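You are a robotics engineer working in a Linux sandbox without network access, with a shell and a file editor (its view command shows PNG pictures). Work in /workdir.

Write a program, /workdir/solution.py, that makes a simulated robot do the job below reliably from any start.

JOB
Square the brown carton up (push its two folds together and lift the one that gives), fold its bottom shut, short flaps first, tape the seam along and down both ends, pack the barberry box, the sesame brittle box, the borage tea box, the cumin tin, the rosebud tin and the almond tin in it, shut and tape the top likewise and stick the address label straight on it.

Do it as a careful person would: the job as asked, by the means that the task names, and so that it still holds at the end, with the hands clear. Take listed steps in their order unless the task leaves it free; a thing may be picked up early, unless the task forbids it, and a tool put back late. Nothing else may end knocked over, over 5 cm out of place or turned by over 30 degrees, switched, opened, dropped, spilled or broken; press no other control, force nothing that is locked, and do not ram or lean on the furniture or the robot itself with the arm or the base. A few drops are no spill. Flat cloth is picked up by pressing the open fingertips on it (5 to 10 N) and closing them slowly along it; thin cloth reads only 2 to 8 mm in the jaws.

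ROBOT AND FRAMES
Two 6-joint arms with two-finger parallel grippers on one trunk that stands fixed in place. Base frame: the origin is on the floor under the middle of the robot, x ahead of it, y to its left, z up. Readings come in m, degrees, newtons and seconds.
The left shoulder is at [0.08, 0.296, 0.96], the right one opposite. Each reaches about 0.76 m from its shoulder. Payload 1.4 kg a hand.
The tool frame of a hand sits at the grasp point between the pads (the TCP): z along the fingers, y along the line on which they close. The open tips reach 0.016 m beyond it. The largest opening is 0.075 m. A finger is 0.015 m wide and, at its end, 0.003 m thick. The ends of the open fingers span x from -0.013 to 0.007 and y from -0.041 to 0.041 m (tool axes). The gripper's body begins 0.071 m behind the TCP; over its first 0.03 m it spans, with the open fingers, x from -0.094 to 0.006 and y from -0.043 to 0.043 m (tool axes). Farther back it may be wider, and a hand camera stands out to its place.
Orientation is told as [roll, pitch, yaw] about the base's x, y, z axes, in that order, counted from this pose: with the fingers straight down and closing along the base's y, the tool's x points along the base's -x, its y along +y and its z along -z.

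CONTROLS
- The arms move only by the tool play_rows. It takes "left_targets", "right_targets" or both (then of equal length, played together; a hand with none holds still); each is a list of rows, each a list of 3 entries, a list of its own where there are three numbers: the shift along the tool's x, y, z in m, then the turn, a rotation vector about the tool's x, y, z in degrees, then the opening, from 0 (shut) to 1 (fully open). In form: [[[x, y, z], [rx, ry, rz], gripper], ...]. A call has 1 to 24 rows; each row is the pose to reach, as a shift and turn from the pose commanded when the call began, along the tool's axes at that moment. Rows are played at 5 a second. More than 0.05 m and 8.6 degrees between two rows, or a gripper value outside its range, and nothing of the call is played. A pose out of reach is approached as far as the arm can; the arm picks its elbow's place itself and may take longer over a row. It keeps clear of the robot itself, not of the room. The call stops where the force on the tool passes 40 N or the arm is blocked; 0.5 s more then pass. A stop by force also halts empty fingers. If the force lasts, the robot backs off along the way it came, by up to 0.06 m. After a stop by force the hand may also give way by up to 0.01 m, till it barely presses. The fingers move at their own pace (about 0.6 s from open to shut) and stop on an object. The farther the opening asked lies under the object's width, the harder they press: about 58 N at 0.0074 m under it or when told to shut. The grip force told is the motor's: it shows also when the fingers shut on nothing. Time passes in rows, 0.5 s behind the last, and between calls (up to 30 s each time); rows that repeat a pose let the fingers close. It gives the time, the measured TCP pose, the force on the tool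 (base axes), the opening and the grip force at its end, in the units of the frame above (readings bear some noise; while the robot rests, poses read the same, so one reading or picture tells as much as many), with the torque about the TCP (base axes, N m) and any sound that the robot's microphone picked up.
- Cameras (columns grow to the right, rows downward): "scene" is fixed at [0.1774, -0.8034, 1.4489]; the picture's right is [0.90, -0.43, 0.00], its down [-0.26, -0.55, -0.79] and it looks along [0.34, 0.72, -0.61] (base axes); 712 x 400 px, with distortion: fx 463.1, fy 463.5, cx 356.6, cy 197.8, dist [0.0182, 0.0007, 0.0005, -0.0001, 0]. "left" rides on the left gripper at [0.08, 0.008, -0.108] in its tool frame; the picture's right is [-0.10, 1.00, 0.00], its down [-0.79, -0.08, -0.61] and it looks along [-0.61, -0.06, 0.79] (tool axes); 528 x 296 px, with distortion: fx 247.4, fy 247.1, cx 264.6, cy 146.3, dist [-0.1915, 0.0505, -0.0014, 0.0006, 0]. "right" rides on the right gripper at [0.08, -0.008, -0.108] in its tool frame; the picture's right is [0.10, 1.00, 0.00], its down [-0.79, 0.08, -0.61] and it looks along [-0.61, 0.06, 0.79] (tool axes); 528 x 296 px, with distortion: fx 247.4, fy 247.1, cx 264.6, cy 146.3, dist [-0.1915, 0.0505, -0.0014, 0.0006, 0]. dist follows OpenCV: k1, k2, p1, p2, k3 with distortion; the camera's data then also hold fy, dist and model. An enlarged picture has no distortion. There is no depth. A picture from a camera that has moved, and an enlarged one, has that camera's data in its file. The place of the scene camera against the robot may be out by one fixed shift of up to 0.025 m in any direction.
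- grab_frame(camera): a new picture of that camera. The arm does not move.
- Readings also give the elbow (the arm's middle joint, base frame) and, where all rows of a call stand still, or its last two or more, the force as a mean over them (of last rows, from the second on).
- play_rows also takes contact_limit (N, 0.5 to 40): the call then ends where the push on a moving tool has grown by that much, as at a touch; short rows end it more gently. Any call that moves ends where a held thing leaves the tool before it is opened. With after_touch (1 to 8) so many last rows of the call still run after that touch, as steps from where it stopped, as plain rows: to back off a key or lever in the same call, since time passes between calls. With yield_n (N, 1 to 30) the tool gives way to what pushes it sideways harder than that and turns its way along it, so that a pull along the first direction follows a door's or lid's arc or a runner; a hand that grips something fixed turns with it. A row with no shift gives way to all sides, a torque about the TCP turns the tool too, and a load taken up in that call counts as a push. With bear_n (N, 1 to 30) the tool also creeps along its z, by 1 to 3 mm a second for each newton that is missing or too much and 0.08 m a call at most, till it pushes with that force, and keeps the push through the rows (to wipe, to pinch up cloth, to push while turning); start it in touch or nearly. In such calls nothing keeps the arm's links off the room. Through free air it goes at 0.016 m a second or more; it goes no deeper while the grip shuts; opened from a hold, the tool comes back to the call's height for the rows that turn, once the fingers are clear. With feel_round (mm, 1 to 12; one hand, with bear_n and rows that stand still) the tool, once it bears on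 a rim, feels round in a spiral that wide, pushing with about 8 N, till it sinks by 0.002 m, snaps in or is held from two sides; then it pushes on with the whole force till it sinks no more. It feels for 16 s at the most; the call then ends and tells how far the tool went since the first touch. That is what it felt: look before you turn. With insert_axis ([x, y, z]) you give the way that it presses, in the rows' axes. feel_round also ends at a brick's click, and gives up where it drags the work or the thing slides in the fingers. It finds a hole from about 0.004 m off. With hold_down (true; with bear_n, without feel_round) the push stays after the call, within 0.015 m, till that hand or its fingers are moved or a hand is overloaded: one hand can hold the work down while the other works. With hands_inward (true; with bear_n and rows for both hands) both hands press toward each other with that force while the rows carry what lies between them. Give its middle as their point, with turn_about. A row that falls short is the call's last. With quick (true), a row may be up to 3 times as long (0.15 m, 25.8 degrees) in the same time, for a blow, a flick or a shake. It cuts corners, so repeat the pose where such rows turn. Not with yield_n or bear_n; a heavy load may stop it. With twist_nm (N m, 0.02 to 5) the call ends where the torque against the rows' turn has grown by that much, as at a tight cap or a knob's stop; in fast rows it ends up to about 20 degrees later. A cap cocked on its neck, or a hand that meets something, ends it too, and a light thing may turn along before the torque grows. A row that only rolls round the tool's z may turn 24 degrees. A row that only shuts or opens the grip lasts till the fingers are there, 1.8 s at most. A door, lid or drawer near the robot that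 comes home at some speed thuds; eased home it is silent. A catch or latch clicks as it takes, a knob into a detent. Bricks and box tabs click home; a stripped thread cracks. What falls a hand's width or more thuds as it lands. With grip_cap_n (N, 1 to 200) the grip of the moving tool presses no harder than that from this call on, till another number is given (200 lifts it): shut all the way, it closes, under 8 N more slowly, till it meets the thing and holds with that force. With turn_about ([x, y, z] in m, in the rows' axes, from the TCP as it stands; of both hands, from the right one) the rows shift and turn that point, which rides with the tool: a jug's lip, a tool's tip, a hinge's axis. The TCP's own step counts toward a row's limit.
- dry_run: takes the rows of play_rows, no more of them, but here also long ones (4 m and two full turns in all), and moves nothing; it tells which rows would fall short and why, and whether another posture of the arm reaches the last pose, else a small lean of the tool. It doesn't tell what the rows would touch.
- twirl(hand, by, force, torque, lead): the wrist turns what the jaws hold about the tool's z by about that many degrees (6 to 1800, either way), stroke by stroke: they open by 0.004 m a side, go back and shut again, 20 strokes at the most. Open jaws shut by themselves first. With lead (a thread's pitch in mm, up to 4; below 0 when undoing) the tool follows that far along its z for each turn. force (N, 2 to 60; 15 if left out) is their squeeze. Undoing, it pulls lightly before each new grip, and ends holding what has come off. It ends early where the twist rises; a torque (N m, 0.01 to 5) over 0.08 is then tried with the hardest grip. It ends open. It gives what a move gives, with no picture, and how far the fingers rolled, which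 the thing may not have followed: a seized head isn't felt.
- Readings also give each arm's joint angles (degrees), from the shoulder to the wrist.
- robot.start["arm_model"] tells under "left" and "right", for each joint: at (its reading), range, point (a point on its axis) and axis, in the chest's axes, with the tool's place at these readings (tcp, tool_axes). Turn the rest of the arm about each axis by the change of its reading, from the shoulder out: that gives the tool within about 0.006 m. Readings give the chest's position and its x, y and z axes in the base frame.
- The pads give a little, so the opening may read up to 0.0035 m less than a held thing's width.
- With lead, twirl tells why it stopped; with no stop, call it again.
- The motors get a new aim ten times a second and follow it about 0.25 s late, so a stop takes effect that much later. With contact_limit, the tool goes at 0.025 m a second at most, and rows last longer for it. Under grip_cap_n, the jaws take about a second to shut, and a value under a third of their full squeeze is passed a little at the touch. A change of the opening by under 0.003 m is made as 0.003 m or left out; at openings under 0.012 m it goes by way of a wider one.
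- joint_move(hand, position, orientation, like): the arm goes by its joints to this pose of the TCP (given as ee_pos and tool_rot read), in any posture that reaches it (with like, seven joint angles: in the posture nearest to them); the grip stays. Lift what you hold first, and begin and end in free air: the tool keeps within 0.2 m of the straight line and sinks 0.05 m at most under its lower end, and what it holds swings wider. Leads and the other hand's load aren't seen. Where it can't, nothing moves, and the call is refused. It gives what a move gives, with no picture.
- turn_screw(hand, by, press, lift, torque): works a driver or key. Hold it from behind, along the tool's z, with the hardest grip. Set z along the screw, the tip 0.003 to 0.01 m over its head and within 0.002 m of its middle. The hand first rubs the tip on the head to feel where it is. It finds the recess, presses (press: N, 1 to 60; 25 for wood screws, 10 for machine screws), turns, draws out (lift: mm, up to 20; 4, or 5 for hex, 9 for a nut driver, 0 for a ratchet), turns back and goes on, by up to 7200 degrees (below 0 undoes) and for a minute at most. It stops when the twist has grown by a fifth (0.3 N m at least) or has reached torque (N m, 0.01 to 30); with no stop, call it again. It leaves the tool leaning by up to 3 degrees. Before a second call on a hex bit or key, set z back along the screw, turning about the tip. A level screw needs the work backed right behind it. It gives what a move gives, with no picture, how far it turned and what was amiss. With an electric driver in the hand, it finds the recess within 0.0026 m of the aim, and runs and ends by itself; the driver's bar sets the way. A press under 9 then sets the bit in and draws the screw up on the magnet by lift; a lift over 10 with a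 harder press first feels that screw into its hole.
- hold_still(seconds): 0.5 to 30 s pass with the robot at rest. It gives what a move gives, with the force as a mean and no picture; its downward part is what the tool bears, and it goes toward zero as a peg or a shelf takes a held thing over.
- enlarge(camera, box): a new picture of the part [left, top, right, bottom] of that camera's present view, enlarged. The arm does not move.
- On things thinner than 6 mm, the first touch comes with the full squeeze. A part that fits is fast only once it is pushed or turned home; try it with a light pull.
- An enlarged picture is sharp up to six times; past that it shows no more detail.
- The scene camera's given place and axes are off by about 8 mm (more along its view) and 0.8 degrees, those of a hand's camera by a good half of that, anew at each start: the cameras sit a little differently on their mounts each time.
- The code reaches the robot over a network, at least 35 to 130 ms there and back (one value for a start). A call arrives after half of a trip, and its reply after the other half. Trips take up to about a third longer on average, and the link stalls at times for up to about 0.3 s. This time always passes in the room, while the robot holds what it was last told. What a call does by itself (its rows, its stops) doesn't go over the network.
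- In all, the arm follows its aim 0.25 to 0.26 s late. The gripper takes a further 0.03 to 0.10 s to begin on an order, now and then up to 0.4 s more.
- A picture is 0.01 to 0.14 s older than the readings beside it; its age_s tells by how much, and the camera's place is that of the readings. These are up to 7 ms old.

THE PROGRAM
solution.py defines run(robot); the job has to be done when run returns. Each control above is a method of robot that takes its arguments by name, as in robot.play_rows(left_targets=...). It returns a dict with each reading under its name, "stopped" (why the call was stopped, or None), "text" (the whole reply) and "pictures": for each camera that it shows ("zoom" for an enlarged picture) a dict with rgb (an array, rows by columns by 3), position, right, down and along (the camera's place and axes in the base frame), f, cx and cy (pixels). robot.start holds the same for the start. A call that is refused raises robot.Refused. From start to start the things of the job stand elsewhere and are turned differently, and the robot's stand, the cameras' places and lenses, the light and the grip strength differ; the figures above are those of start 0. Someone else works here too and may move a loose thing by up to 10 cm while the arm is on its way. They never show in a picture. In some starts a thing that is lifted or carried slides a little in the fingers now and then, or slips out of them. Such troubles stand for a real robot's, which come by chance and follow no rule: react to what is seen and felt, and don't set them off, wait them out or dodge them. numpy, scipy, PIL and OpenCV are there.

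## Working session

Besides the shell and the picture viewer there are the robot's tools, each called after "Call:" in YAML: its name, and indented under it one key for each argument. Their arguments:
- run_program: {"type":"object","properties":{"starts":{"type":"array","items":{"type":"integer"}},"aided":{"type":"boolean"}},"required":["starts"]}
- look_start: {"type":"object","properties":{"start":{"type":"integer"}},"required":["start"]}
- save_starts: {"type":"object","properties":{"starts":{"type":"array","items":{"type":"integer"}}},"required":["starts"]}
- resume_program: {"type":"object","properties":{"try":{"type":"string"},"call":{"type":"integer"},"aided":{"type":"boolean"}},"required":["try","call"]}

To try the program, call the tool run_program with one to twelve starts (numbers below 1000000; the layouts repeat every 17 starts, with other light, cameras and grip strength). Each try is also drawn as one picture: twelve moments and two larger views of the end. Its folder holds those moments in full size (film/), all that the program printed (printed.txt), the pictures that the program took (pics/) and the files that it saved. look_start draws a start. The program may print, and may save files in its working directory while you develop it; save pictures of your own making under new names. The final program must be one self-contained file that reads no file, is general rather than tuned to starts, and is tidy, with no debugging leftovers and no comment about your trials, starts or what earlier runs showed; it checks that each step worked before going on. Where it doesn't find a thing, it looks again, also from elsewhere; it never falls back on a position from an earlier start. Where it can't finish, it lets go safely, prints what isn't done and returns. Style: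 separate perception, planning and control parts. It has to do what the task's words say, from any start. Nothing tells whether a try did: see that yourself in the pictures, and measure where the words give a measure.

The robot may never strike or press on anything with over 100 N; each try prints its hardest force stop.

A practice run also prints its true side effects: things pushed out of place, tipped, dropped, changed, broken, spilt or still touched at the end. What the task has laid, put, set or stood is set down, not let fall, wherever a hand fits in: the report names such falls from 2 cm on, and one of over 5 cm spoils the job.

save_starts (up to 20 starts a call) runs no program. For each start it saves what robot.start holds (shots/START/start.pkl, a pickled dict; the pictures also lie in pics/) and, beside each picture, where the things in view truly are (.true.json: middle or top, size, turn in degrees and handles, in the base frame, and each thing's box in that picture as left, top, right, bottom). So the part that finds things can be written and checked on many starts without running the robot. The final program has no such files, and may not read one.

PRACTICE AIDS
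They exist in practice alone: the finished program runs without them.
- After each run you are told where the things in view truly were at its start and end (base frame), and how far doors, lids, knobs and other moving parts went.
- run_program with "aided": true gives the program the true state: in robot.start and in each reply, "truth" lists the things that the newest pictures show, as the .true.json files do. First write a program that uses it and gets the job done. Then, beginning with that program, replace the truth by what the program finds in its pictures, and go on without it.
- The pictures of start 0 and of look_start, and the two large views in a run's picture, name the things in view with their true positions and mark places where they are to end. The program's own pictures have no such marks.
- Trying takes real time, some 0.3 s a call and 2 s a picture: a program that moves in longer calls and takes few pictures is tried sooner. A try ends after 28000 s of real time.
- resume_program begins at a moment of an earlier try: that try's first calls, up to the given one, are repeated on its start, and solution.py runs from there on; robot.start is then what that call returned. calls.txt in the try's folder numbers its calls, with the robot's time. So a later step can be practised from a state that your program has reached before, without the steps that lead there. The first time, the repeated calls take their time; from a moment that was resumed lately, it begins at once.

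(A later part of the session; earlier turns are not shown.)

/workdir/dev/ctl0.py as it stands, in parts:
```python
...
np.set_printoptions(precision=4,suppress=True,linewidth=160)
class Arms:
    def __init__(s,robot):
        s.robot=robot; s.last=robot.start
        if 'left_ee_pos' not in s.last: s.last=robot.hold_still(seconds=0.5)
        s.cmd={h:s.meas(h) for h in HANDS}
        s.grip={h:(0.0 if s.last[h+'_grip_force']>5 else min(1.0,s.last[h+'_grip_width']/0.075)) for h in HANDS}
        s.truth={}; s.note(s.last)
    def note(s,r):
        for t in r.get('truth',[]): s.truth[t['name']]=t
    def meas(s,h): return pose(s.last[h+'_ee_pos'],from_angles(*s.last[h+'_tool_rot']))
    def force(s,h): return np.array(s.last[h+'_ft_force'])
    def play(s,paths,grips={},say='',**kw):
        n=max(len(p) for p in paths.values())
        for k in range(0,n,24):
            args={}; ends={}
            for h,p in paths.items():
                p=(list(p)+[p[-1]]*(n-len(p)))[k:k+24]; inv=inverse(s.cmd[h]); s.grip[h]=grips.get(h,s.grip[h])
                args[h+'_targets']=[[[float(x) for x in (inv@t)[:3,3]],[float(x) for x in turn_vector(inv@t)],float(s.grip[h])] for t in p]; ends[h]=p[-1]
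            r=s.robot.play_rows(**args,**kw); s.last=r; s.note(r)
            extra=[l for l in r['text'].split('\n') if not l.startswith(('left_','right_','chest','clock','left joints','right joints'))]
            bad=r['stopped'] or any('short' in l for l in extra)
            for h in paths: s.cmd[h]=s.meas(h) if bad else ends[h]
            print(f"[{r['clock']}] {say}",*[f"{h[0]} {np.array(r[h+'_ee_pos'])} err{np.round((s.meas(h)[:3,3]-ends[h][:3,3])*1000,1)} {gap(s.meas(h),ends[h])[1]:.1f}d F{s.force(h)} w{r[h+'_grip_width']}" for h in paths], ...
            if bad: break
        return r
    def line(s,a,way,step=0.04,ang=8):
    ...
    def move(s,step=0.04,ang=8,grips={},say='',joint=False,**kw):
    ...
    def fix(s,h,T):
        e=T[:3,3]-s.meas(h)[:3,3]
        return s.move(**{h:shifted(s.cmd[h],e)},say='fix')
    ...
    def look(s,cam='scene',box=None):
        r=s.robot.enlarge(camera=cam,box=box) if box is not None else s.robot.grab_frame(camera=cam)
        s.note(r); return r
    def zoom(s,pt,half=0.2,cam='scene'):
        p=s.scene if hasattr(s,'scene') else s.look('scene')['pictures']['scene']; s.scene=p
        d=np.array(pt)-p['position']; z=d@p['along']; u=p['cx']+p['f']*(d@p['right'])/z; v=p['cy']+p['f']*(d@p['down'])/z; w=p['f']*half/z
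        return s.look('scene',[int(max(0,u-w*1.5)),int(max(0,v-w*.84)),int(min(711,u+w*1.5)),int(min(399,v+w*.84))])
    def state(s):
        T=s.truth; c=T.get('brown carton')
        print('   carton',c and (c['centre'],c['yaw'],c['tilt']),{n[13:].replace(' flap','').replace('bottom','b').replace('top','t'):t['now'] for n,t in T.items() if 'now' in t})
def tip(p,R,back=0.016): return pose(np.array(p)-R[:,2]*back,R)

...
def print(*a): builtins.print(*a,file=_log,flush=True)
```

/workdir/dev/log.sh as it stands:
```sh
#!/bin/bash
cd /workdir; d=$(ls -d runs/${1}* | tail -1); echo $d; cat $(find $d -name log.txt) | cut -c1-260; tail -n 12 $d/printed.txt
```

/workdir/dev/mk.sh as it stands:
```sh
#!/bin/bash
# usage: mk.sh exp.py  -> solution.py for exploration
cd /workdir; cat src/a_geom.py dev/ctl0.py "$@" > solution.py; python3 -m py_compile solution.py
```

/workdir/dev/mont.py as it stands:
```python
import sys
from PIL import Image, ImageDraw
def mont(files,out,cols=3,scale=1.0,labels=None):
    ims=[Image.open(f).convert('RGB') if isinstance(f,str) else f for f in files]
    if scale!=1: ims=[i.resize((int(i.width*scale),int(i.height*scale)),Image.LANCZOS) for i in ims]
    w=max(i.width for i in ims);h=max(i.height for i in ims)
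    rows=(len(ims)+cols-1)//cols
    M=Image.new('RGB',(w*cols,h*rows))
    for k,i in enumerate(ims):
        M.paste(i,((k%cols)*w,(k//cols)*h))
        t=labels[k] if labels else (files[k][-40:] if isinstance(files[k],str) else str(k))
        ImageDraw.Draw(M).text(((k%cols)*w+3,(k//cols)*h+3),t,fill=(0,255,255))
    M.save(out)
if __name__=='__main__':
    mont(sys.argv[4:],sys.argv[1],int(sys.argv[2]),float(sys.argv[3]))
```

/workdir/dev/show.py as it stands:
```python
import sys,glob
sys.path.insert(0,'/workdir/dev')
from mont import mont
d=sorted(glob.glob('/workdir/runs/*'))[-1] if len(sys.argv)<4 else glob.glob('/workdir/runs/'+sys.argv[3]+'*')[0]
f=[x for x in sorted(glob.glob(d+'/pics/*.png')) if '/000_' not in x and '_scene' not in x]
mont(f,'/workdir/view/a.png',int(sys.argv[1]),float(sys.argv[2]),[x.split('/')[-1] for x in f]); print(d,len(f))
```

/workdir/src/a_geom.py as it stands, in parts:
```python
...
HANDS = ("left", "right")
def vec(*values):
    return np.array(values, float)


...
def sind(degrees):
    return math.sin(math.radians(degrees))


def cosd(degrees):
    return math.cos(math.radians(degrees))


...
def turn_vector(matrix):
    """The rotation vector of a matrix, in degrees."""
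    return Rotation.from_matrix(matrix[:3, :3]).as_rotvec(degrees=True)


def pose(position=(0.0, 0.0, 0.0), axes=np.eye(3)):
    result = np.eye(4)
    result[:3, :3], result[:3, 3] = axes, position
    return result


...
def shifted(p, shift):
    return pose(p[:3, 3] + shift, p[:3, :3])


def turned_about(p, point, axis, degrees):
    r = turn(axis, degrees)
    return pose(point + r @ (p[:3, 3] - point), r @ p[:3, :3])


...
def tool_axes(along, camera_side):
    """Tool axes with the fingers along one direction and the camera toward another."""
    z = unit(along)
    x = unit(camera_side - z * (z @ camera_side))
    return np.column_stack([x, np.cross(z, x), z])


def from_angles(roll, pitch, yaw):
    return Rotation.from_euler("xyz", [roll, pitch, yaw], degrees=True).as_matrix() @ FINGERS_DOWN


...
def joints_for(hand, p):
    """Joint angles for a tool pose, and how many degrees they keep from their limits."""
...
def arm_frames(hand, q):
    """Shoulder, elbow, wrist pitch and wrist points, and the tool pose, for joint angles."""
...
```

```bash
cd /workdir; dev/log.sh; python3 dev/show.py 3 0.8
```

```text
runs/006_start13
[14.3]  l [0.3958 0.2021 0.7537] err[ 0.5 20.6 -0.2] 3.7d F[2.  8.1 2.1] w0.0 r [ 0.3959 -0.1781  0.7893] err[  0.5 -20.3  -2.2] 4.5d F[-0.3 -8.9 -1.3] w0.0 
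   carton ([0.398, 0.086, 0.751], -90.0, 5) {'left wall': 2.0, 'right wall': 2.0, 'left b': 0.0, 'back wall': 178.0, 'right t': -0.0, 'right b': -0.0, 'left t': 0.0}
[15.9]  l [0.3957 0.2004 0.7537] err[ 0.4 40.9 -0.5] 7.9d F[-0.8 15.8  8.4] w0.0 r [ 0.3979 -0.1772  0.7846] err[  2.5 -41.3  -8.3] 9.3d F[  0.2 -13.9   1. ] w0.0 
   carton ([0.399, 0.086, 0.75], -90.0, 4) {'left wall': 2.0, 'right wall': 2.0, 'left b': 0.0, 'back wall': 178.0, 'right t': -0.0, 'right b': -0.0, 'left t': 0.0}
[17.8]  l [0.3955 0.1985 0.7536] err[ 0.2 61.  -0.9] 11.8d F[-2.8 23.1 13.5] w0.0 r [ 0.3986 -0.1767  0.7757] err[  3.2 -62.8 -18.5] 14.7d F[ -1.2 -18.9   0. ] w0.0 
   carton ([0.399, 0.086, 0.747], -90.0, 2) {'left wall': 2.0, 'right wall': 2.0, 'left b': 0.0, 'back wall': 178.0, 'right t': -0.0, 'right b': -0.0, 'left t': 0.0}
[19.4]  l [0.3966 0.1954 0.7535] err[ 1.3 79.9 -1.3] 16.0d F[-2.9 28.5 16.9] w0.0 r [ 0.4019 -0.1765  0.7682] err[  6.5 -84.5 -27.4] 20.5d F[  3.1 -24.4  -0.8] w0.0 
   carton ([0.401, 0.084, 0.745], -89.0, 1) {'left wall': 2.0, 'right wall': 2.0, 'left b': -0.0, 'back wall': 178.0, 'right t': -0.0, 'right b': -0.0, 'left t': 0.0}
[20.5]  l [0.3939 0.2045 0.7559] err[ -1.4 111.    0.8] 22.7d F[ 1.3 -0.2  0.6] w0.0 r [ 0.3985 -0.1918  0.7631] err[   3.1 -121.8  -33.8] 28.3d F[ 1.4 -0.5 -0.1] w0.0 stopped in row 2 (left hand): the force on the tool passed its limit a stops so far: 1, the 
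   carton ([0.403, 0.083, 0.742], -89.0, 0) {'left wall': 2.0, 'right wall': 2.0, 'left b': -0.0, 'back wall': 178.0, 'right t': -0.0, 'right b': 0.0, 'left t': 0.0}
[22.1]  l [0.401  0.1981 0.755 ] err[ 7.1 15.6 -1.2] 2.7d F[0.7 9.4 8.3] w0.0 r [ 0.3988 -0.1821  0.7652] err[  0.3 -12.3   0.8] 1.6d F[ 0.  -7.3  0.9] w0.0  stops so far: 1, the hardest at 46 N
   carton ([0.405, 0.083, 0.742], -89.0, 0) {'left wall': 2.0, 'right wall': 2.0, 'left b': -0.0, 'back wall': 178.0, 'right t': -0.0, 'right b': 0.0, 'left t': 0.0}
/workdir/runs/006_start13 3
```

```bash
cd /workdir; cat > dev/e2.py <<'E'
def zoomat(A,cam,pt,w):
    p=A.look(cam)['pictures'][cam]
    d=np.array(pt)-p['position']; z=d@p['along']; x=d@p['right']/z; y=d@p['down']/z; s=1+p['dist'][0]*(x*x+y*y)+p['dist'][1]*(x*x+y*y)**2
    u=p['cx']+p['f']*x*s; v=p['cy']+p['f']*y*s
    H,W=p['rgb'].shape[:2]; u=min(max(u,w),W-w-1); v=min(max(v,w*.56),H-w*.56-1)
    return A.look(cam,[int(u-w),int(v-w*.56),int(u+w),int(v+w*.56)])
def run(robot):
    A=Arms(robot); C=vec(0.398,0.084,0.74); v=X; u=Y
    P=lambda a,b,z: C+u*a+v*b+Z*z
    zoomat(A,'right',P(-0.27,0,0.0),60); zoomat(A,'left',P(0.115,0,0.0),60)
    A.move(right=shifted(A.cmd['right'],Z*0.1),left=shifted(A.cmd['left'],Z*0.1))
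    A.move(right=tip(P(-0.28,-0.07,0.02),tool_axes(-Z*cosd(30)+v*sind(30),-v)),grips={'right':1})
    zoomat(A,'right',P(-0.255,-0.07,0.005),60)
    A.move(right=shifted(A.cmd['right'],Z*0.05))
    A.move(right=tip(P(-0.08,-0.10,0.03),tool_axes(-Z*cosd(30)+v*sind(30),-v)),grips={'right':1})
    zoomat(A,'right',P(-0.07,-0.12,0.005),150)
    zoomat(A,'scene',P(-0.26,-0.03,0.005),60)
    zoomat(A,'scene',A.meas('right')[:3,3]+Z*0.06,80)
E
dev/mk.sh dev/e2.py; sed -n '1,6p' dev/e2.py >> dev/ctl0.py
```

```text
(no output)
```

Call:
resume_program:
  try: "005_start13"
  call: 7

```text
start 13: the program ran to its end; ended at 15 s after 16 calls; force stops 0; side effects: none; picture: runs/007_start13/film.png
truly, at the start (base frame, m): brown carton middle [0.398, 0.084, 0.742], turned -90.0 degrees; barberry box middle [0.627, 0.404, 0.758], turned -34.0 degrees; brown carton inside top [0.353, 0.084, 0.818], turned -90.0 degrees; sesame brittle box middle [0.387, 0.292, 0.755], turned 38.0 degrees; borage tea box middle [0.587, 0.266, 0.76], turned -62.0 degrees; cumin tin middle [0.424, 0.397, 0.759], turned -56.0 degrees; rosebud tin middle [0.282, 0.316, 0.76], turned 137.0 degrees; almond tin middle [0.305, 0.409, 0.76], turned -60.0 degrees; address label middle [0.558, -0.449, 0.815], turned -81.0 degrees; brown carton back bottom flap middle [0.308, -0.065, 0.751], turned to 0.0 degrees (shut 90.0, open 0.0); brown carton right bottom flap middle [0.311, -0.1, 0.744], turned to -0.0 degrees (shut 90.0, open 0.0); brown carton front bottom flap middle [0.309, 0.085, 0.742], turned to 0.0 degrees (shut 90.0, open 0.0); brown carton left bottom flap middle [0.313, 0.12, 0.748], turned to 0.0 degrees (shut 90.0, open 0.0); brown carton back wall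 middle [0.397, -0.066, 0.751], turned to 178.0 degrees (shut 90.0, open 0.0); brown carton right wall middle [0.396, -0.101, 0.744], turned to 2.0 degrees (shut 90.0, open 0.0); brown carton left wall middle [0.398, 0.119, 0.748], turned to 2.0 degrees (shut 90.0, open 0.0)
truly, at the end (base frame, m): brown carton middle [0.398, 0.084, 0.742], turned -90.0 degrees; barberry box middle [0.627, 0.404, 0.758], turned -34.0 degrees; brown carton inside top [0.353, 0.084, 0.818], turned -90.0 degrees; sesame brittle box middle [0.387, 0.292, 0.755], turned 38.0 degrees; borage tea box middle [0.587, 0.266, 0.76], turned -62.0 degrees; rosebud tin middle [0.282, 0.316, 0.76], turned 137.0 degrees; address label middle [0.558, -0.449, 0.815], turned -81.0 degrees; brown carton right bottom flap middle [0.311, -0.1, 0.744], turned to -0.0 degrees (shut 90.0, open 0.0); brown carton back bottom flap middle [0.308, -0.065, 0.751], turned to 0.0 degrees (shut 90.0, open 0.0); brown carton right wall middle [0.396, -0.101, 0.744], turned to 2.0 degrees (shut 90.0, open 0.0); brown carton back wall middle [0.397, -0.066, 0.751], turned to 178.0 degrees (shut 90.0, open 0.0); brown carton left wall middle [0.398, 0.119, 0.748], turned to 2.0 degrees (shut 90.0, open 0.0); brown carton left bottom flap middle [0.313, 0.12, 0.748], turned to 0.0 degrees (shut 90.0, open 0.0); brown carton left top flap middle [0.483, 0.119, 0.748], turned to 0.0 degrees (shut 90.0, open 0.0); brown carton right top flap middle [0.481, -0.102, 0.744], turned to -0.0 degrees (shut 90.0, open 0.0); brown carton front bottom flap middle [0.309, 0.085, 0.742], turned to 0.0 degrees (shut 90.0, open 0.0)
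truly, parts that move: brown carton back bottom flap turns from 90 (shut) to 0 (open) degrees: 0 at the start, 0 to 0 on the way, 0 at the end; brown carton right bottom flap turns from 90 (shut) to 0 (open) degrees: -0 at the start, -0 to -0 on the way, -0 at the end; brown carton front bottom flap turns from 90 (shut) to 0 (open) degrees: 0 at the start, 0 to 0 on the way, 0 at the end; brown carton left bottom flap turns from 90 (shut) to 0 (open) degrees: 0 at the start, 0 to 0 on the way, 0 at the end; brown carton back wall turns from 90 (shut) to 0 (open) degrees: 178 at the start, 178 to 178 on the way, 178 at the end; brown carton right wall turns from 90 (shut) to 0 (open) degrees: 2 at the start, 2 to 2 on the way, 2 at the end; brown carton left wall turns from 90 (shut) to 0 (open) degrees: 2 at the start, 2 to 2 on the way, 2 at the end; brown carton right top flap turns from 90 (shut) to 0 (open) degrees: -0 at the start, -0 to -0 on the way, -0 at the end
```

```bash
cd /workdir; dev/log.sh;  python3 dev/mont.py view/a.png 3 0.9 $(ls -d runs/* | tail -1)/pics/*zoom.png
```

```text
runs/007_start13
[10.7]  l [0.3951 0.2156 0.8532] err[-2.6 -0.7 -0.5] 0.1d F[-0.8  0.2 -1.7] w0.0 r [ 0.3972 -0.1971  0.8583] err[-4.7  0.5 -2.3] 1.1d F[-0.5  0.8 -1.7] w0.0 
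[12.3]  r [ 0.3172 -0.1995  0.7768] err[-2.8 -3.5  2.9] 1.4d F[-0.3 -0.9  2.5] w0.075 
[13.5]  r [ 0.3157 -0.2006  0.8213] err[-4.3 -4.6 -2.6] 1.5d F[-0.4  0.6 -4.4] w0.075 
[14.7]  r [ 0.3047 -0.1201  0.8067] err[  14.7 -124.1   22.8] 1.0d F[-1.4 -1.8 -0.1] w0.075  right hand out of reach, approached as far as the arm can: row 3 (row 3: the arm would meet the robot's body; short by 0.022 m and 0.0 degrees)
```

View /workdir/view/a.png

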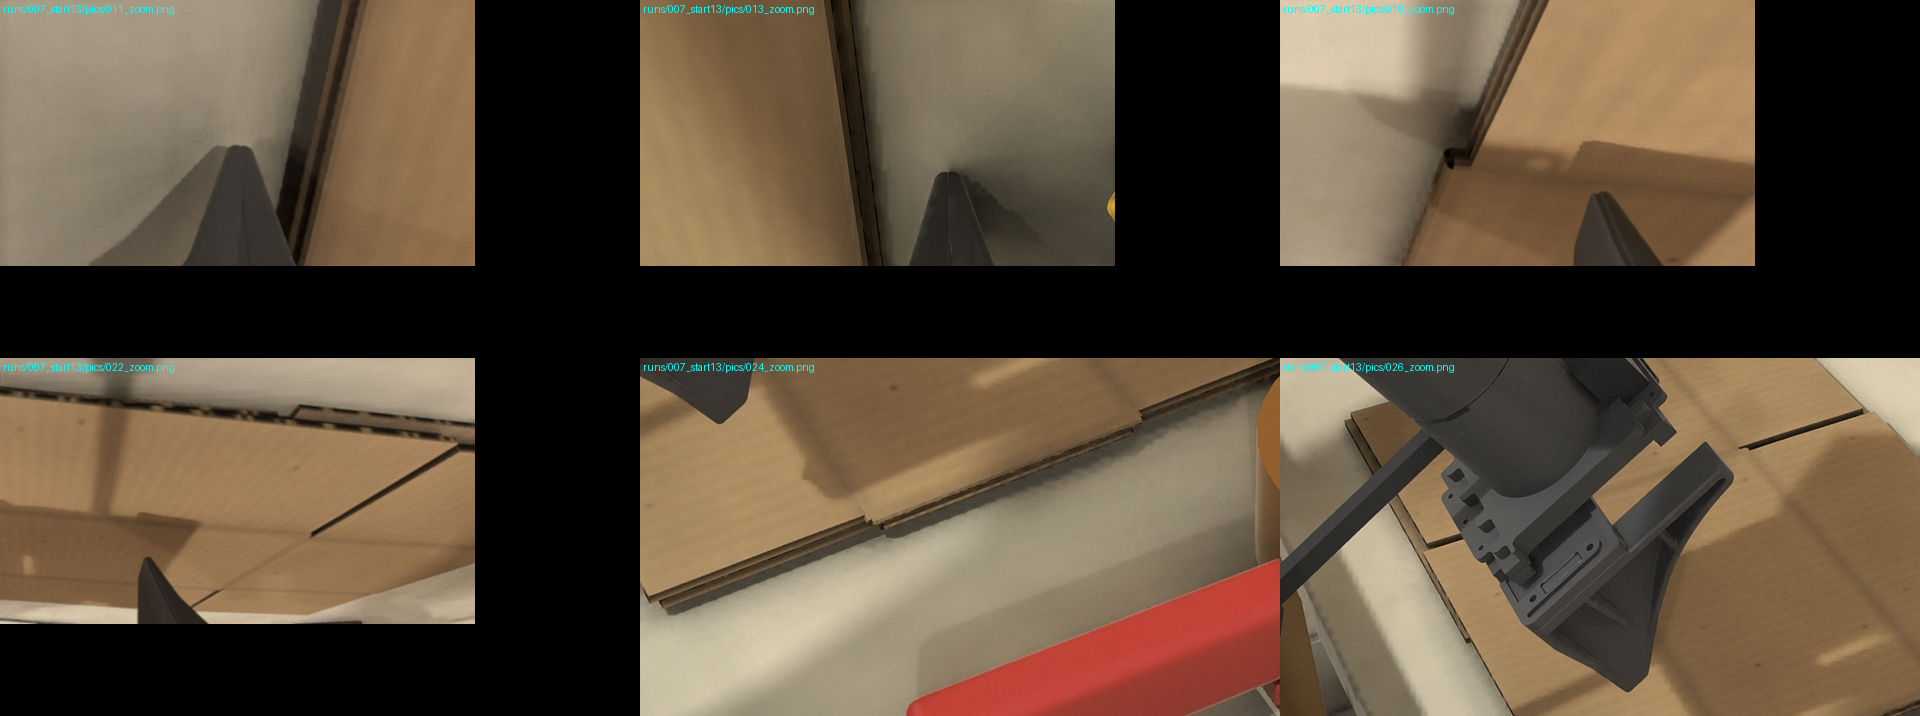

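```bash
cd /workdir
cat > dev/e2.py <<'E'
def run(robot):
    A=Arms(robot); C=vec(0.398,0.084,0.74); v=X; u=Y
    P=lambda a,b,z: C+u*a+v*b+Z*z
    RL=tool_axes(-Z*cosd(38)-u*sind(38),-v); RR=tool_axes(-Z*cosd(30)+u*sind(30),-v)
    zl,zr=-0.001,0.002
    for hl,hr in((0.001,0.006),(0.003,0.008),(0.001,0.004)):
        TL,TR=tip(P(0.118,0,zl+hl),RL),tip(P(-0.272,0,zr+hr),RR)
        A.move(left=TL,right=TR,step=0.005); A.fix('left',TL); A.fix('right',TR)
        for k in range(5):
            s=0.012 if k==0 else 0.016
            dl=turned_about(shifted(A.cmd['left'],-u*s),A.cmd['left'][:3,3],X,-3.3*(k>0))
            dr=turned_about(shifted(A.cmd['right'],u*s),A.cmd['right'][:3,3],X,3.5*(k>0))
            A.move(left=dl,right=dr,step=0.005)
            A.state()
            if k==1: zoomat(A,'right',A.meas('right')[:3,3]+A.meas('right')[:3,2]*0.016,50); zoomat(A,'left',A.meas('left')[:3,3]+A.meas('left')[:3,2]*0.016,50); A.look('scene')
            if A.truth['brown carton right wall']['now']>4: A.zoom(P(-0.07,0,0.06)); return
E
dev/mk.sh dev/e2.py
```

```text
(no output)
```

Call:
resume_program:
  try: "005_start13"
  call: 7
  aided: true

```text
start 13: the program ran to its end; ended at 45 s after 39 calls; force stops 0; side effects: pc carton back top is still touched; pc carton is still touched; picture: runs/008_start13/film.png
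truly, at the start (base frame, m): brown carton middle [0.398, 0.084, 0.742], turned -90.0 degrees; barberry box middle [0.627, 0.404, 0.758], turned -34.0 degrees; brown carton inside top [0.353, 0.084, 0.818], turned -90.0 degrees; sesame brittle box middle [0.387, 0.292, 0.755], turned 38.0 degrees; borage tea box middle [0.587, 0.266, 0.76], turned -62.0 degrees; cumin tin middle [0.424, 0.397, 0.759], turned -56.0 degrees; rosebud tin middle [0.282, 0.316, 0.76], turned 137.0 degrees; almond tin middle [0.305, 0.409, 0.76], turned -60.0 degrees; address label middle [0.558, -0.449, 0.815], turned -81.0 degrees; brown carton back bottom flap middle [0.308, -0.065, 0.751], turned to 0.0 degrees (shut 90.0, open 0.0); brown carton right bottom flap middle [0.311, -0.1, 0.744], turned to -0.0 degrees (shut 90.0, open 0.0); brown carton front bottom flap middle [0.309, 0.085, 0.742], turned to 0.0 degrees (shut 90.0, open 0.0); brown carton left bottom flap middle [0.313, 0.12, 0.748], turned to 0.0 degrees (shut 90.0, open 0.0); brown carton back wall middle [0.397, -0.066, 0.751], turned to 178.0 degrees (shut 90.0, open 0.0); brown carton right wall middle [0.396, -0.101, 0.744], turned to 2.0 degrees (shut 90.0, open 0.0); brown carton left wall middle [0.398, 0.119, 0.748], turned to 2.0 degrees (shut 90.0, open 0.0)
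truly, at the end (base frame, m): brown carton middle [0.37, 0.039, 0.746], turned -102.0 degrees; barberry box middle [0.627, 0.404, 0.758], turned -34.0 degrees; brown carton inside top [0.326, 0.046, 0.822], turned -102.0 degrees; sesame brittle box middle [0.387, 0.292, 0.755], turned 38.0 degrees; borage tea box middle [0.587, 0.266, 0.76], turned -62.0 degrees; cumin tin middle [0.424, 0.397, 0.759], turned -56.0 degrees; almond tin middle [0.305, 0.409, 0.76], turned -60.0 degrees; address label middle [0.558, -0.449, 0.815], turned -81.0 degrees; brown carton back top flap middle [0.426, -0.127, 0.749], turned to 0.3 degrees (shut 90.0, open 0.0); brown carton right top flap middle [0.414, -0.16, 0.742], turned to 0.1 degrees (shut 90.0, open 0.0); brown carton back wall middle [0.339, -0.108, 0.75], turned to 178.0 degrees (shut 90.0, open 0.0); brown carton right wall middle [0.331, -0.142, 0.742], turned to 2.0 degrees (shut 90.0, open 0.0); brown carton left wall middle [0.378, 0.073, 0.753], turned to 2.0 degrees (shut 90.0, open 0.0); brown carton left top flap middle [0.461, 0.055, 0.753], turned to 0.0 degrees (shut 90.0, open 0.0); brown carton left bottom flap middle [0.295, 0.091, 0.754], turned to 0.0 degrees (shut 90.0, open 0.0); brown carton front top flap middle [0.457, 0.02, 0.746], turned to 0.0 degrees (shut 90.0, open 0.0)
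truly, parts that move: brown carton back bottom flap turns from 90 (shut) to 0 (open) degrees: 0 at the start, 0 to 0 on the way, 0 at the end; brown carton right bottom flap turns from 90 (shut) to 0 (open) degrees: -0 at the start, -0 to 0.1 on the way, 0.1 at the end; brown carton front bottom flap turns from 90 (shut) to 0 (open) degrees: 0 at the start, 0 to 0.2 on the way, 0.2 at the end; brown carton left bottom flap turns from 90 (shut) to 0 (open) degrees: 0 at the start, 0 to 0 on the way, 0 at the end; brown carton back wall turns from 90 (shut) to 0 (open) degrees: 178 at the start, 178 to 178 on the way, 178 at the end; brown carton right wall turns from 90 (shut) to 0 (open) degrees: 2 at the start, 2 to 2 on the way, 2 at the end; brown carton left wall turns from 90 (shut) to 0 (open) degrees: 2 at the start, 2 to 2 on the way, 2 at the end; brown carton left top flap turns from 90 (shut) to 0 (open) degrees: 0 at the start, 0 to 0 on the way, 0 at the end
```

```bash
cd /workdir; dev/log.sh | cut -c1-190;  python3 dev/mont.py view/a.png 4 0.8 $(ls -d runs/* | tail -1)/pics/*zoom.png
```

```text
runs/008_start13
[9.9]  l [0.3986 0.2111 0.7562] err[ 0.6 -0.8  3.6] 1.1d F[-3.5 -1.4  0.6] w0.0 r [ 0.3996 -0.1978  0.7622] err[ 1.6 -1.8  0.3] 0.9d F[1.7 0.5 1.3] w0.0 
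[10.7] fix l [0.3978 0.213  0.7522] err[0.4 0.4 3.2] 0.8d F[ 0.2 -0.8  1.4] w0.0 
[11.5] fix r [ 0.3972 -0.1966  0.7623] err[ 0.8 -2.4  0.9] 0.9d F[ 4.6 -0.6 -1.1] w0.0 
[12.7]  l [0.3992 0.2074 0.7524] err[1.8 6.8 3.4] 1.0d F[2.1 2.3 1.1] w0.0 r [ 0.3916 -0.1871  0.7609] err[-4.8 -4.9 -0.5] 1.0d F[ 0.3 -0.8 -0.1] w0.0 
   carton ([0.398, 0.084, 0.742], -90.0, 0) {'right wall': 2.0, 'left wall': 2.0, 'left b': 0.0, 'back wall': 178.0, 'left t': 0.0, 'right b': -0.0, 'back t': 0.0, 'front b': 0.0, 'back b': 
[14.1]  l [0.4003 0.2021 0.7523] err[ 2.9 17.5  2.4] 3.6d F[-1.2  6.3  4. ] w0.0 r [ 0.3913 -0.1836  0.7603] err[ -5.1 -17.4  -2.1] 3.9d F[-2.8 -3.6  1.4] w0.0 
   carton ([0.398, 0.084, 0.742], -90.0, 0) {'right wall': 2.0, 'left wall': 2.0, 'left b': 0.0, 'back wall': 178.0, 'left t': 0.0, 'right b': -0.0, 'back t': 0.0, 'front b': 0.0, 'back b': 
[16.1]  l [0.401  0.2006 0.7523] err[ 3.6 31.9  1.4] 6.7d F[ 0.  13.6  6.6] w0.0 r [ 0.3914 -0.1827  0.7592] err[ -5.  -32.4  -4.2] 7.3d F[ -3.6 -10.3   7.7] w0.0 
   carton ([0.398, 0.084, 0.742], -90.0, 0) {'right wall': 2.0, 'left wall': 2.0, 'left b': 0.0, 'back wall': 178.0, 'left t': 0.0, 'right b': -0.0, 'back t': 0.0, 'front b': 0.0, 'back b': 
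[17.5]  l [0.4009 0.1998 0.7522] err[ 3.5 47.1  0.4] 10.0d F[-1.8 20.2 11.9] w0.0 r [ 0.3917 -0.1819  0.759 ] err[ -4.7 -47.6  -5.3] 10.6d F[ -3.  -14.5  11.9] w0.0 
   carton ([0.398, 0.084, 0.742], -90.0, 0) {'right wall': 2.0, 'left wall': 2.0, 'left b': 0.0, 'back wall': 178.0, 'left t': 0.0, 'right b': -0.0, 'back t': 0.0, 'front b': 0.0, 'back b': 
[18.9]  l [0.402  0.1981 0.752 ] err[ 4.6 61.4 -0.7] 13.4d F[-4.3 24.1 15.6] w0.0 r [ 0.3921 -0.181   0.7586] err[ -4.3 -62.7  -6.7] 14.0d F[ -3.  -20.7  16.9] w0.0 
   carton ([0.399, 0.084, 0.742], -91.0, 0) {'right wall': 2.0, 'left wall': 2.0, 'left b': 0.0, 'back wall': 178.0, 'left t': 0.0, 'right b': -0.0, 'back t': 0.0, 'front b': 0.0, 'back b': 
[22.7]  l [0.3983 0.21   0.7533] err[ 0.3 -1.9 -1.3] 0.1d F[-1.  -0.8  0.7] w0.0 r [ 0.3926 -0.1983  0.7622] err[-5.4 -2.3 -1.7] 1.1d F[-0.6  0.  -2.5] w0.0 
[23.5] fix l [0.3979 0.2112 0.7536] err[ 0.2 -2.5 -2.3] 0.2d F[ 0.6  0.  -1.8] w0.0 
[24.3] fix r [ 0.3989 -0.1973  0.7658] err[-4.1 -3.9  0.1] 0.8d F[-1.9  0.4 -0.3] w0.0 
[25.5]  l [0.3994 0.2025 0.7559] err[ 1.7  0.8 -0. ] 0.3d F[ 4.3  1.6 -1.9] w0.0 r [ 0.3983 -0.1856  0.7668] err[-4.7 -4.2  1.1] 0.9d F[ 4.4 -1.2 -0.6] w0.0 
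   carton ([0.385, 0.085, 0.744], -96.0, 1) {'right wall': 2.0, 'left wall': 2.0, 'left b': 0.0, 'back wall': 178.0, 'left t': 0.0, 'right b': 0.1, 'back t': 0.0, 'front b': 0.2, 'back b': 0
[26.9]  l [0.3999 0.1888 0.7584] err[2.2 3.1 1.6] 1.2d F[ 1.9 -0.3 -1.7] w0.0 r [ 0.4003 -0.1721  0.7674] err[-2.7 -6.7  0.7] 1.6d F[-4.4  0.6  2.2] w0.0 
   carton ([0.379, 0.071, 0.745], -100.0, 2) {'right wall': 2.0, 'left wall': 2.0, 'left b': 0.0, 'back wall': 178.0, 'left t': 0.0, 'right b': 0.1, 'back t': 0.0, 'front b': 0.2, 'back b': 
[28.9]  l [0.398  0.1731 0.7593] err[0.3 3.3 1.5] 1.5d F[-2.7  1.2  2.1] w0.0 r [ 0.4006 -0.1555  0.768 ] err[-2.4 -6.   0.3] 1.8d F[ 1.  -0.3  0.5] w0.0 
   carton ([0.373, 0.055, 0.745], -102.0, 2) {'right wall': 2.0, 'left wall': 2.0, 'left b': 0.0, 'back wall': 178.0, 'left t': 0.0, 'right b': 0.1, 'back t': 0.0, 'front b': 0.2, 'back b': 
[30.3]  l [0.3991 0.1557 0.7609] err[1.4 1.9 2.2] 1.2d F[ 2.8  1.7 -2.1] w0.0 r [ 0.4011 -0.1402  0.7685] err[-1.9 -6.7 -0.1] 1.6d F[ 0.  -0.5  0.7] w0.0 
   carton ([0.373, 0.046, 0.742], -102.0, 0) {'right wall': 2.0, 'left wall': 2.0, 'left b': 0.0, 'back wall': 178.0, 'left t': 0.0, 'right b': 0.1, 'back t': 0.0, 'front b': 0.2, 'back b': 
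[31.7]  l [0.3997 0.1398 0.7627] err[2.  2.  3.1] 1.2d F[-0.3  0.1  1. ] w0.0 r [ 0.3993 -0.1234  0.769 ] err[-3.7 -5.9 -0.6] 1.9d F[-3.9  0.1  0.9] w0.0 
   carton ([0.373, 0.046, 0.742], -102.0, 0) {'right wall': 2.0, 'left wall': 2.0, 'left b': 0.0, 'back wall': 178.0, 'left t': 0.0, 'right b': 0.1, 'back t': 0.0, 'front b': 0.2, 'back b': 
[35.6]  l [0.3972 0.2081 0.7529] err[-0.8 -3.8  0.3] 0.5d F[ 0.  -0.2 -2. ] w0.0 r [ 0.3959 -0.19    0.7642] err[-2.1  6.   4.3] 1.8d F[-0.6  1.5  1.3] w0.0 
[36.4] fix l [0.3989 0.2133 0.7538] err[ 0.1 -2.3  1.5] 0.5d F[-1.7  0.4  1.2] w0.0 
[37.2] fix r [ 0.3978 -0.1965  0.7639] err[-2.2  5.5  8.4] 1.7d F[-2.3  2.3  2.2] w0.0 
[38.5]  l [0.3973 0.203  0.7531] err[-1.5 -0.6  0.8] 0.6d F[ 1.7  0.4 -0.8] w0.0 r [ 0.397  -0.194   0.7641] err[-3.  -4.   8.6] 1.4d F[ 0.4 -2.7  4.8] w0.0 
   carton ([0.38, 0.025, 0.746], -105.0, 2) {'right wall': 2.0, 'left wall': 2.0, 'left b': 0.0, 'back wall': 178.0, 'left t': 0.0, 'right b': 0.1, 'back t': 0.4, 'front b': 0.2, 'back b': 0
[40.0]  l [0.3987 0.1902 0.7552] err[-0.1  2.6  2. ] 1.1d F[ 1.1 -0.4  0.1] w0.0 r [ 0.399  -0.1809  0.7641] err[-1.  -6.9  7.6] 1.2d F[-3.9 -1.6  5.2] w0.0 
   carton ([0.378, 0.037, 0.746], -104.0, 2) {'right wall': 2.0, 'left wall': 2.0, 'left b': 0.0, 'back wall': 178.0, 'left t': 0.0, 'right b': 0.1, 'back t': 0.4, 'front b': 0.2, 'back b': 
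[42.0]  l [0.4003 0.1739 0.7575] err[1.5 2.2 3.3] 0.9d F[-1.3 -0.3  0.8] w0.0 r [ 0.4006 -0.1649  0.7638] err[ 0.6 -6.8  6.3] 1.0d F[-1.6 -0.4  2.8] w0.0 
   carton ([0.374, 0.052, 0.746], -103.0, 2) {'right wall': 2.0, 'left wall': 2.0, 'left b': 0.0, 'back wall': 178.0, 'left t': 0.0, 'right b': 0.1, 'back t': 0.4, 'front b': 0.2, 'back b': 
[43.5]  l [0.4021 0.1664 0.7527] err[ 3.3 10.7 -2.4] 2.7d F[-3.   2.6  1.7] w0.0 r [ 0.4009 -0.1511  0.7642] err[ 0.9 -9.   5.8] 1.6d F[ 2.2 -2.1  1.3] w0.0 
   carton ([0.372, 0.052, 0.746], -102.0, 2) {'right wall': 2.0, 'left wall': 2.0, 'left b': 0.0, 'back wall': 178.0, 'left t': 0.0, 'right b': 0.1, 'back t': 0.4, 'front b': 0.2, 'back b': 
[44.9]  l [0.4019 0.1519 0.7507] err[ 3.1 12.2 -5.3] 3.7d F[-4.6  2.7  0.8] w0.0 r [ 0.4018 -0.1359  0.7642] err[ 1.8 -9.8  4.8] 1.5d F[-1.8 -1.7  3. ] w0.0 
   carton ([0.37, 0.039, 0.746], -102.0, 2) {'right wall': 2.0, 'left wall': 2.0, 'left b': 0.0, 'back wall': 178.0, 'left t': 0.0, 'right b': 0.1, 'back t': 0.3, 'front b': 0.2, 'back b': 0
```

View /workdir/view/a.png

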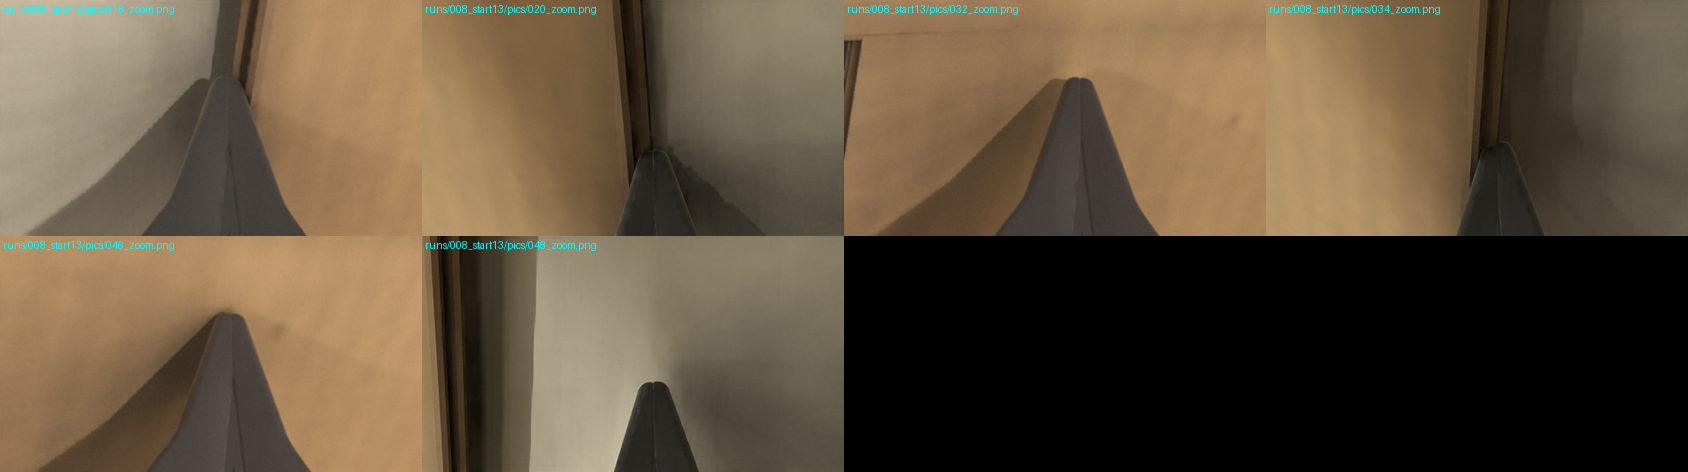

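```bash
cd /workdir; python3 - <<'E'
s=open('dev/ctl0.py').read()
s=s.replace("            if bad: break\n","            REC.append((r['clock'],{h:s.cmd[h].copy() for h in HANDS},{k:v for k,v in r.items() if k not in('text','pictures')},bool(bad))); pickle.dump(REC,open('moves.pkl','wb'))\n            if bad: break\n")
s=s.replace("class Arms:","REC=[]\nclass Arms:")
s=s.replace("""print(f"[{r['clock']}] {say}",""","""if bad or s.verbose: print(f"[{r['clock']}] {say}",""")
s=s.replace("class Arms:","class Arms:\n    verbose=False")
s=s.replace("""    def state(s):
        T=s.truth; c=T.get('brown carton')
        print('   carton',c and (c['centre'],c['yaw'],c['tilt']),{n[13:].replace(' flap','').replace('bottom','b').replace('top','t'):t['now'] for n,t in T.items() if 'now' in t})""",
"""    def state(s,say='',hands=()):
        T=s.truth; c=T.get('brown carton')
        nm=lambda n:''.join(w[0] for w in n[13:].replace(' flap','').split())
        print(f"[{s.last['clock']}]",say,c and (c['centre'],c['yaw'],c['tilt']),' '.join(f"{nm(n)}={t['now']:.0f}" for n,t in sorted(T.items()) if 'now' in t and abs(t['now'])>0.6 and nm(n) not in('bw','lw')),*[f"{h[0]}{s.meas(h)[:3,3]} F{s.force(h)}" for h in hands])""")
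open('dev/ctl0.py','w').write(s)
E
cat > dev/e2.py <<'E'
def run(robot):
    A=Arms(robot); rng=np.random.default_rng(0)
    base={h:A.cmd[h].copy() for h in HANDS}
    # press on the bare table beside the carton with various leans
    for h,p in(('right',vec(0.33,-0.45,0.74)),('left',vec(0.42,0.52,0.74))):
        for R in(from_angles(0,0,0),from_angles(20,-25,30)):
            T=tip(p,R); A.move(**{h:shifted(T,Z*0.15)},grips={h:0},joint=True); A.move(**{h:shifted(T,Z*0.01)})
            for k in range(7):
                d=vec(*rng.uniform(-0.015,0.015,2),-rng.uniform(0.015,0.03))
                A.move(**{h:turned_about(shifted(T,d),T[:3,3],rng.normal(size=3),rng.uniform(0,4))},step=0.01)
                A.play({h:[A.cmd[h]]*3})
            A.move(**{h:shifted(T,Z*0.15)})
E
dev/mk.sh dev/e2.py
```

```text
(no output)
```

Call:
run_program:
  starts: [13]

```text
start 13: the program ran to its end; ended at 86 s after 68 calls; force stops 0; side effects: none; picture: runs/009_start13/film.png
truly, at the start (base frame, m): brown carton middle [0.398, 0.084, 0.742], turned -90.0 degrees; barberry box middle [0.627, 0.404, 0.758], turned -34.0 degrees; brown carton inside top [0.353, 0.084, 0.818], turned -90.0 degrees; sesame brittle box middle [0.387, 0.292, 0.755], turned 38.0 degrees; borage tea box middle [0.587, 0.266, 0.76], turned -62.0 degrees; cumin tin middle [0.424, 0.397, 0.759], turned -56.0 degrees; rosebud tin middle [0.282, 0.316, 0.76], turned 137.0 degrees; almond tin middle [0.305, 0.409, 0.76], turned -60.0 degrees; address label middle [0.558, -0.449, 0.815], turned -81.0 degrees; brown carton back bottom flap middle [0.308, -0.065, 0.751], turned to 0.0 degrees (shut 90.0, open 0.0); brown carton right bottom flap middle [0.311, -0.1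, 0.744], turned to -0.0 degrees (shut 90.0, open 0.0); brown carton front bottom flap middle [0.309, 0.085, 0.742], turned to 0.0 degrees (shut 90.0, open 0.0); brown carton left bottom flap middle [0.313, 0.12, 0.748], turned to 0.0 degrees (shut 90.0, open 0.0); brown carton back wall middle [0.397, -0.066, 0.751], turned to 178.0 degrees (shut 90.0, open 0.0); brown carton right wall middle [0.396, -0.101, 0.744], turned to 2.0 degrees (shut 90.0, open 0.0); brown carton left wall middle [0.398, 0.119, 0.748], turned to 2.0 degrees (shut 90.0, open 0.0)
truly, at the end (base frame, m): brown carton middle [0.398, 0.084, 0.742], turned -90.0 degrees; barberry box middle [0.627, 0.404, 0.758], turned -34.0 degrees; brown carton inside top [0.353, 0.084, 0.818], turned -90.0 degrees; sesame brittle box middle [0.387, 0.292, 0.755], turned 38.0 degrees; borage tea box middle [0.587, 0.266, 0.76], turned -62.0 degrees; cumin tin middle [0.424, 0.397, 0.759], turned -56.0 degrees; rosebud tin middle [0.282, 0.316, 0.76], turned 137.0 degrees; almond tin middle [0.305, 0.409, 0.76], turned -60.0 degrees; address label middle [0.558, -0.449, 0.815], turned -81.0 degrees; red tape gun middle [0.457, -0.279, 0.769], turned -1.0 degrees; label feeder middle [0.584, -0.444, 0.777], turned -81.0 degrees; brown carton right bottom flap middle [0.311, -0.1, 0.744], turned to -0.0 degrees (shut 90.0, open 0.0); brown carton right wall middle [0.396, -0.101, 0.744], turned to 2.0 degrees (shut 90.0, open 0.0); brown carton left wall middle [0.398, 0.119, 0.748], turned to 2.0 degrees (shut 90.0, open 0.0); brown carton right top flap middle [0.481, -0.102, 0.744], turned to -0.0 degrees (shut 90.0, open 0.0); brown carton left top flap middle [0.483, 0.119, 0.748], turned to 0.0 degrees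 (shut 90.0, open 0.0)
truly, parts that move: brown carton back bottom flap turns from 90 (shut) to 0 (open) degrees: 0 at the start, 0 to 0 on the way, 0 at the end; brown carton right bottom flap turns from 90 (shut) to 0 (open) degrees: -0 at the start, -0 to -0 on the way, -0 at the end; brown carton front bottom flap turns from 90 (shut) to 0 (open) degrees: 0 at the start, 0 to 0 on the way, 0 at the end; brown carton left bottom flap turns from 90 (shut) to 0 (open) degrees: 0 at the start, 0 to 0 on the way, 0 at the end; brown carton back wall turns from 90 (shut) to 0 (open) degrees: 178 at the start, 178 to 178 on the way, 178 at the end; brown carton right wall turns from 90 (shut) to 0 (open) degrees: 2 at the start, 2 to 2 on the way, 2 at the end; brown carton left wall turns from 90 (shut) to 0 (open) degrees: 2 at the start, 2 to 2 on the way, 2 at the end; brown carton left top flap turns from 90 (shut) to 0 (open) degrees: 0 at the start, 0 to 0 on the way, 0 at the end
```

```bash
cd /workdir; dev/log.sh; cat > dev/fitk.py <<'E'
exec(open('src/a_geom.py').read())
import pickle,glob,sys
np.set_printoptions(precision=3,suppress=True,linewidth=160)
def jac(h,q):
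    T=arm_frames(h,q)[1]; J=np.zeros((6,6))
    for i in range(6):
        d=np.zeros(6); d[i]=0.01; U=arm_frames(h,q+d)[1]
        J[:3,i]=(U[:3,3]-T[:3,3])/math.radians(0.01); J[3:,i]=turn_vector(U[:3,:3]@T[:3,:3].T)/0.01
    return J
R=pickle.load(open(glob.glob(sorted(glob.glob('runs/*'))[-1]+'/**/moves.pkl',recursive=True)[0],'rb'))
D=[];Q=[]
for t,cmd,r,bad in R:
    for h in HANDS:
        M=pose(r[h+'_ee_pos'],from_angles(*r[h+'_tool_rot'])); q=joints_for(h,M)[0]; qc=joints_for(h,cmd[h])[0]
        w=np.r_[r[h+'_ft_force'],r[h+'_wrist_torque']]
        if np.linalg.norm(w[:3])>4: D.append(np.radians(q-qc)); Q.append(jac(h,q).T@w)
D=np.array(D);Q=np.array(Q); print(len(D))
for i in range(6):
    k=D[:,i]@Q[:,i]/(D[:,i]@D[:,i]); print(i,'K',k,'res',np.std(Q[:,i]-k*D[:,i]),'range',np.abs(Q[:,i]).max())
E
python3 dev/fitk.py
```

```text
runs/009_start13
57
0 K 71.4071375478429 res 0.3502199007767393 range 3.4137029063098425
1 K 73.33561064554047 res 0.7639728263298735 range 6.57375125475885
2 K 77.26305981939586 res 0.7215519763439062 range 3.124434086494784
3 K 12.263321034153462 res 0.483247476379703 range 2.1715440108587254
4 K 11.606128120249807 res 0.16410579519186935 range 0.974962575108541
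5 K 10.13593696852393 res 0.06850595754481721 range 0.36395803692858214
```

```bash
cd /workdir
cat >> src/a_geom.py <<'E'

JOINT_STIFFNESS = vec(78, 78, 78, 11, 11, 10)


def jacobian(hand, q):
    here = arm_frames(hand, q)[1]
    columns = []
    for step in np.eye(6) * 0.01:
        there = arm_frames(hand, q + step)[1]
        columns.append(np.r_[np.degrees(there[:3, 3] - here[:3, 3]), turn_vector(there[:3, :3] @ here[:3, :3].T)])
    return np.column_stack(columns) / 0.01


def loaded(hand, p, force, point=None):
    """The command under which the soft arm, held at the pose p, exerts a force at a point."""
    q = joints_for(hand, p)[0]
    lever = 0.016 * p[:3, 2] if point is None else point - p[:3, 3]
    torques = jacobian(hand, q).T @ np.r_[force, np.cross(lever, force)]
    return arm_frames(hand, q + np.degrees(torques / JOINT_STIFFNESS))[1]

E
cat > dev/e2.py <<'E'
def run(robot):
    A=Arms(robot); C=vec(0.398,0.084,0.74); v=X; u=Y
    P=lambda a,b,z: C+u*a+v*b+Z*z
    RL=tool_axes(-Z*cosd(38)-u*sind(38),-v); RR=tool_axes(-Z*cosd(30)+u*sind(30),-v)
    zl,zr=-0.001,0.002
    for hl,hr in((0.002,0.006),(0.003,0.008),(0.002,0.004),(0.004,0.006)):
        TL,TR=tip(P(0.118,0,zl+hl),RL),tip(P(-0.270,0,zr+hr),RR)
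        A.move(left=TL,right=TR,step=0.005); A.fix('left',TL); A.fix('right',TR)
        A.move(left=shifted(A.cmd['left'],-u*0.014),right=shifted(A.cmd['right'],u*0.018),step=0.003)
        ML,MR=A.meas('left'),A.meas('right'); A.state(f'{hl} {hr}',HANDS)
        for F in (8,16,24,30):
            A.move(left=loaded('left',ML,-u*F),right=loaded('right',MR,u*F+Z*0.015*F),step=0.005)
            A.state(F,HANDS)
            if F==8: zoomat(A,'right',A.meas('right')[:3,3]+A.meas('right')[:3,2]*0.016,50); zoomat(A,'left',A.meas('left')[:3,3]+A.meas('left')[:3,2]*0.016,50); A.look('scene')
            if A.truth['brown carton right wall']['now']>4: A.zoom(P(-0.07,0,0.06)); return
        A.move(left=ML,right=MR,step=0.005)
E
dev/mk.sh dev/e2.py
```

```text
(no output)
```

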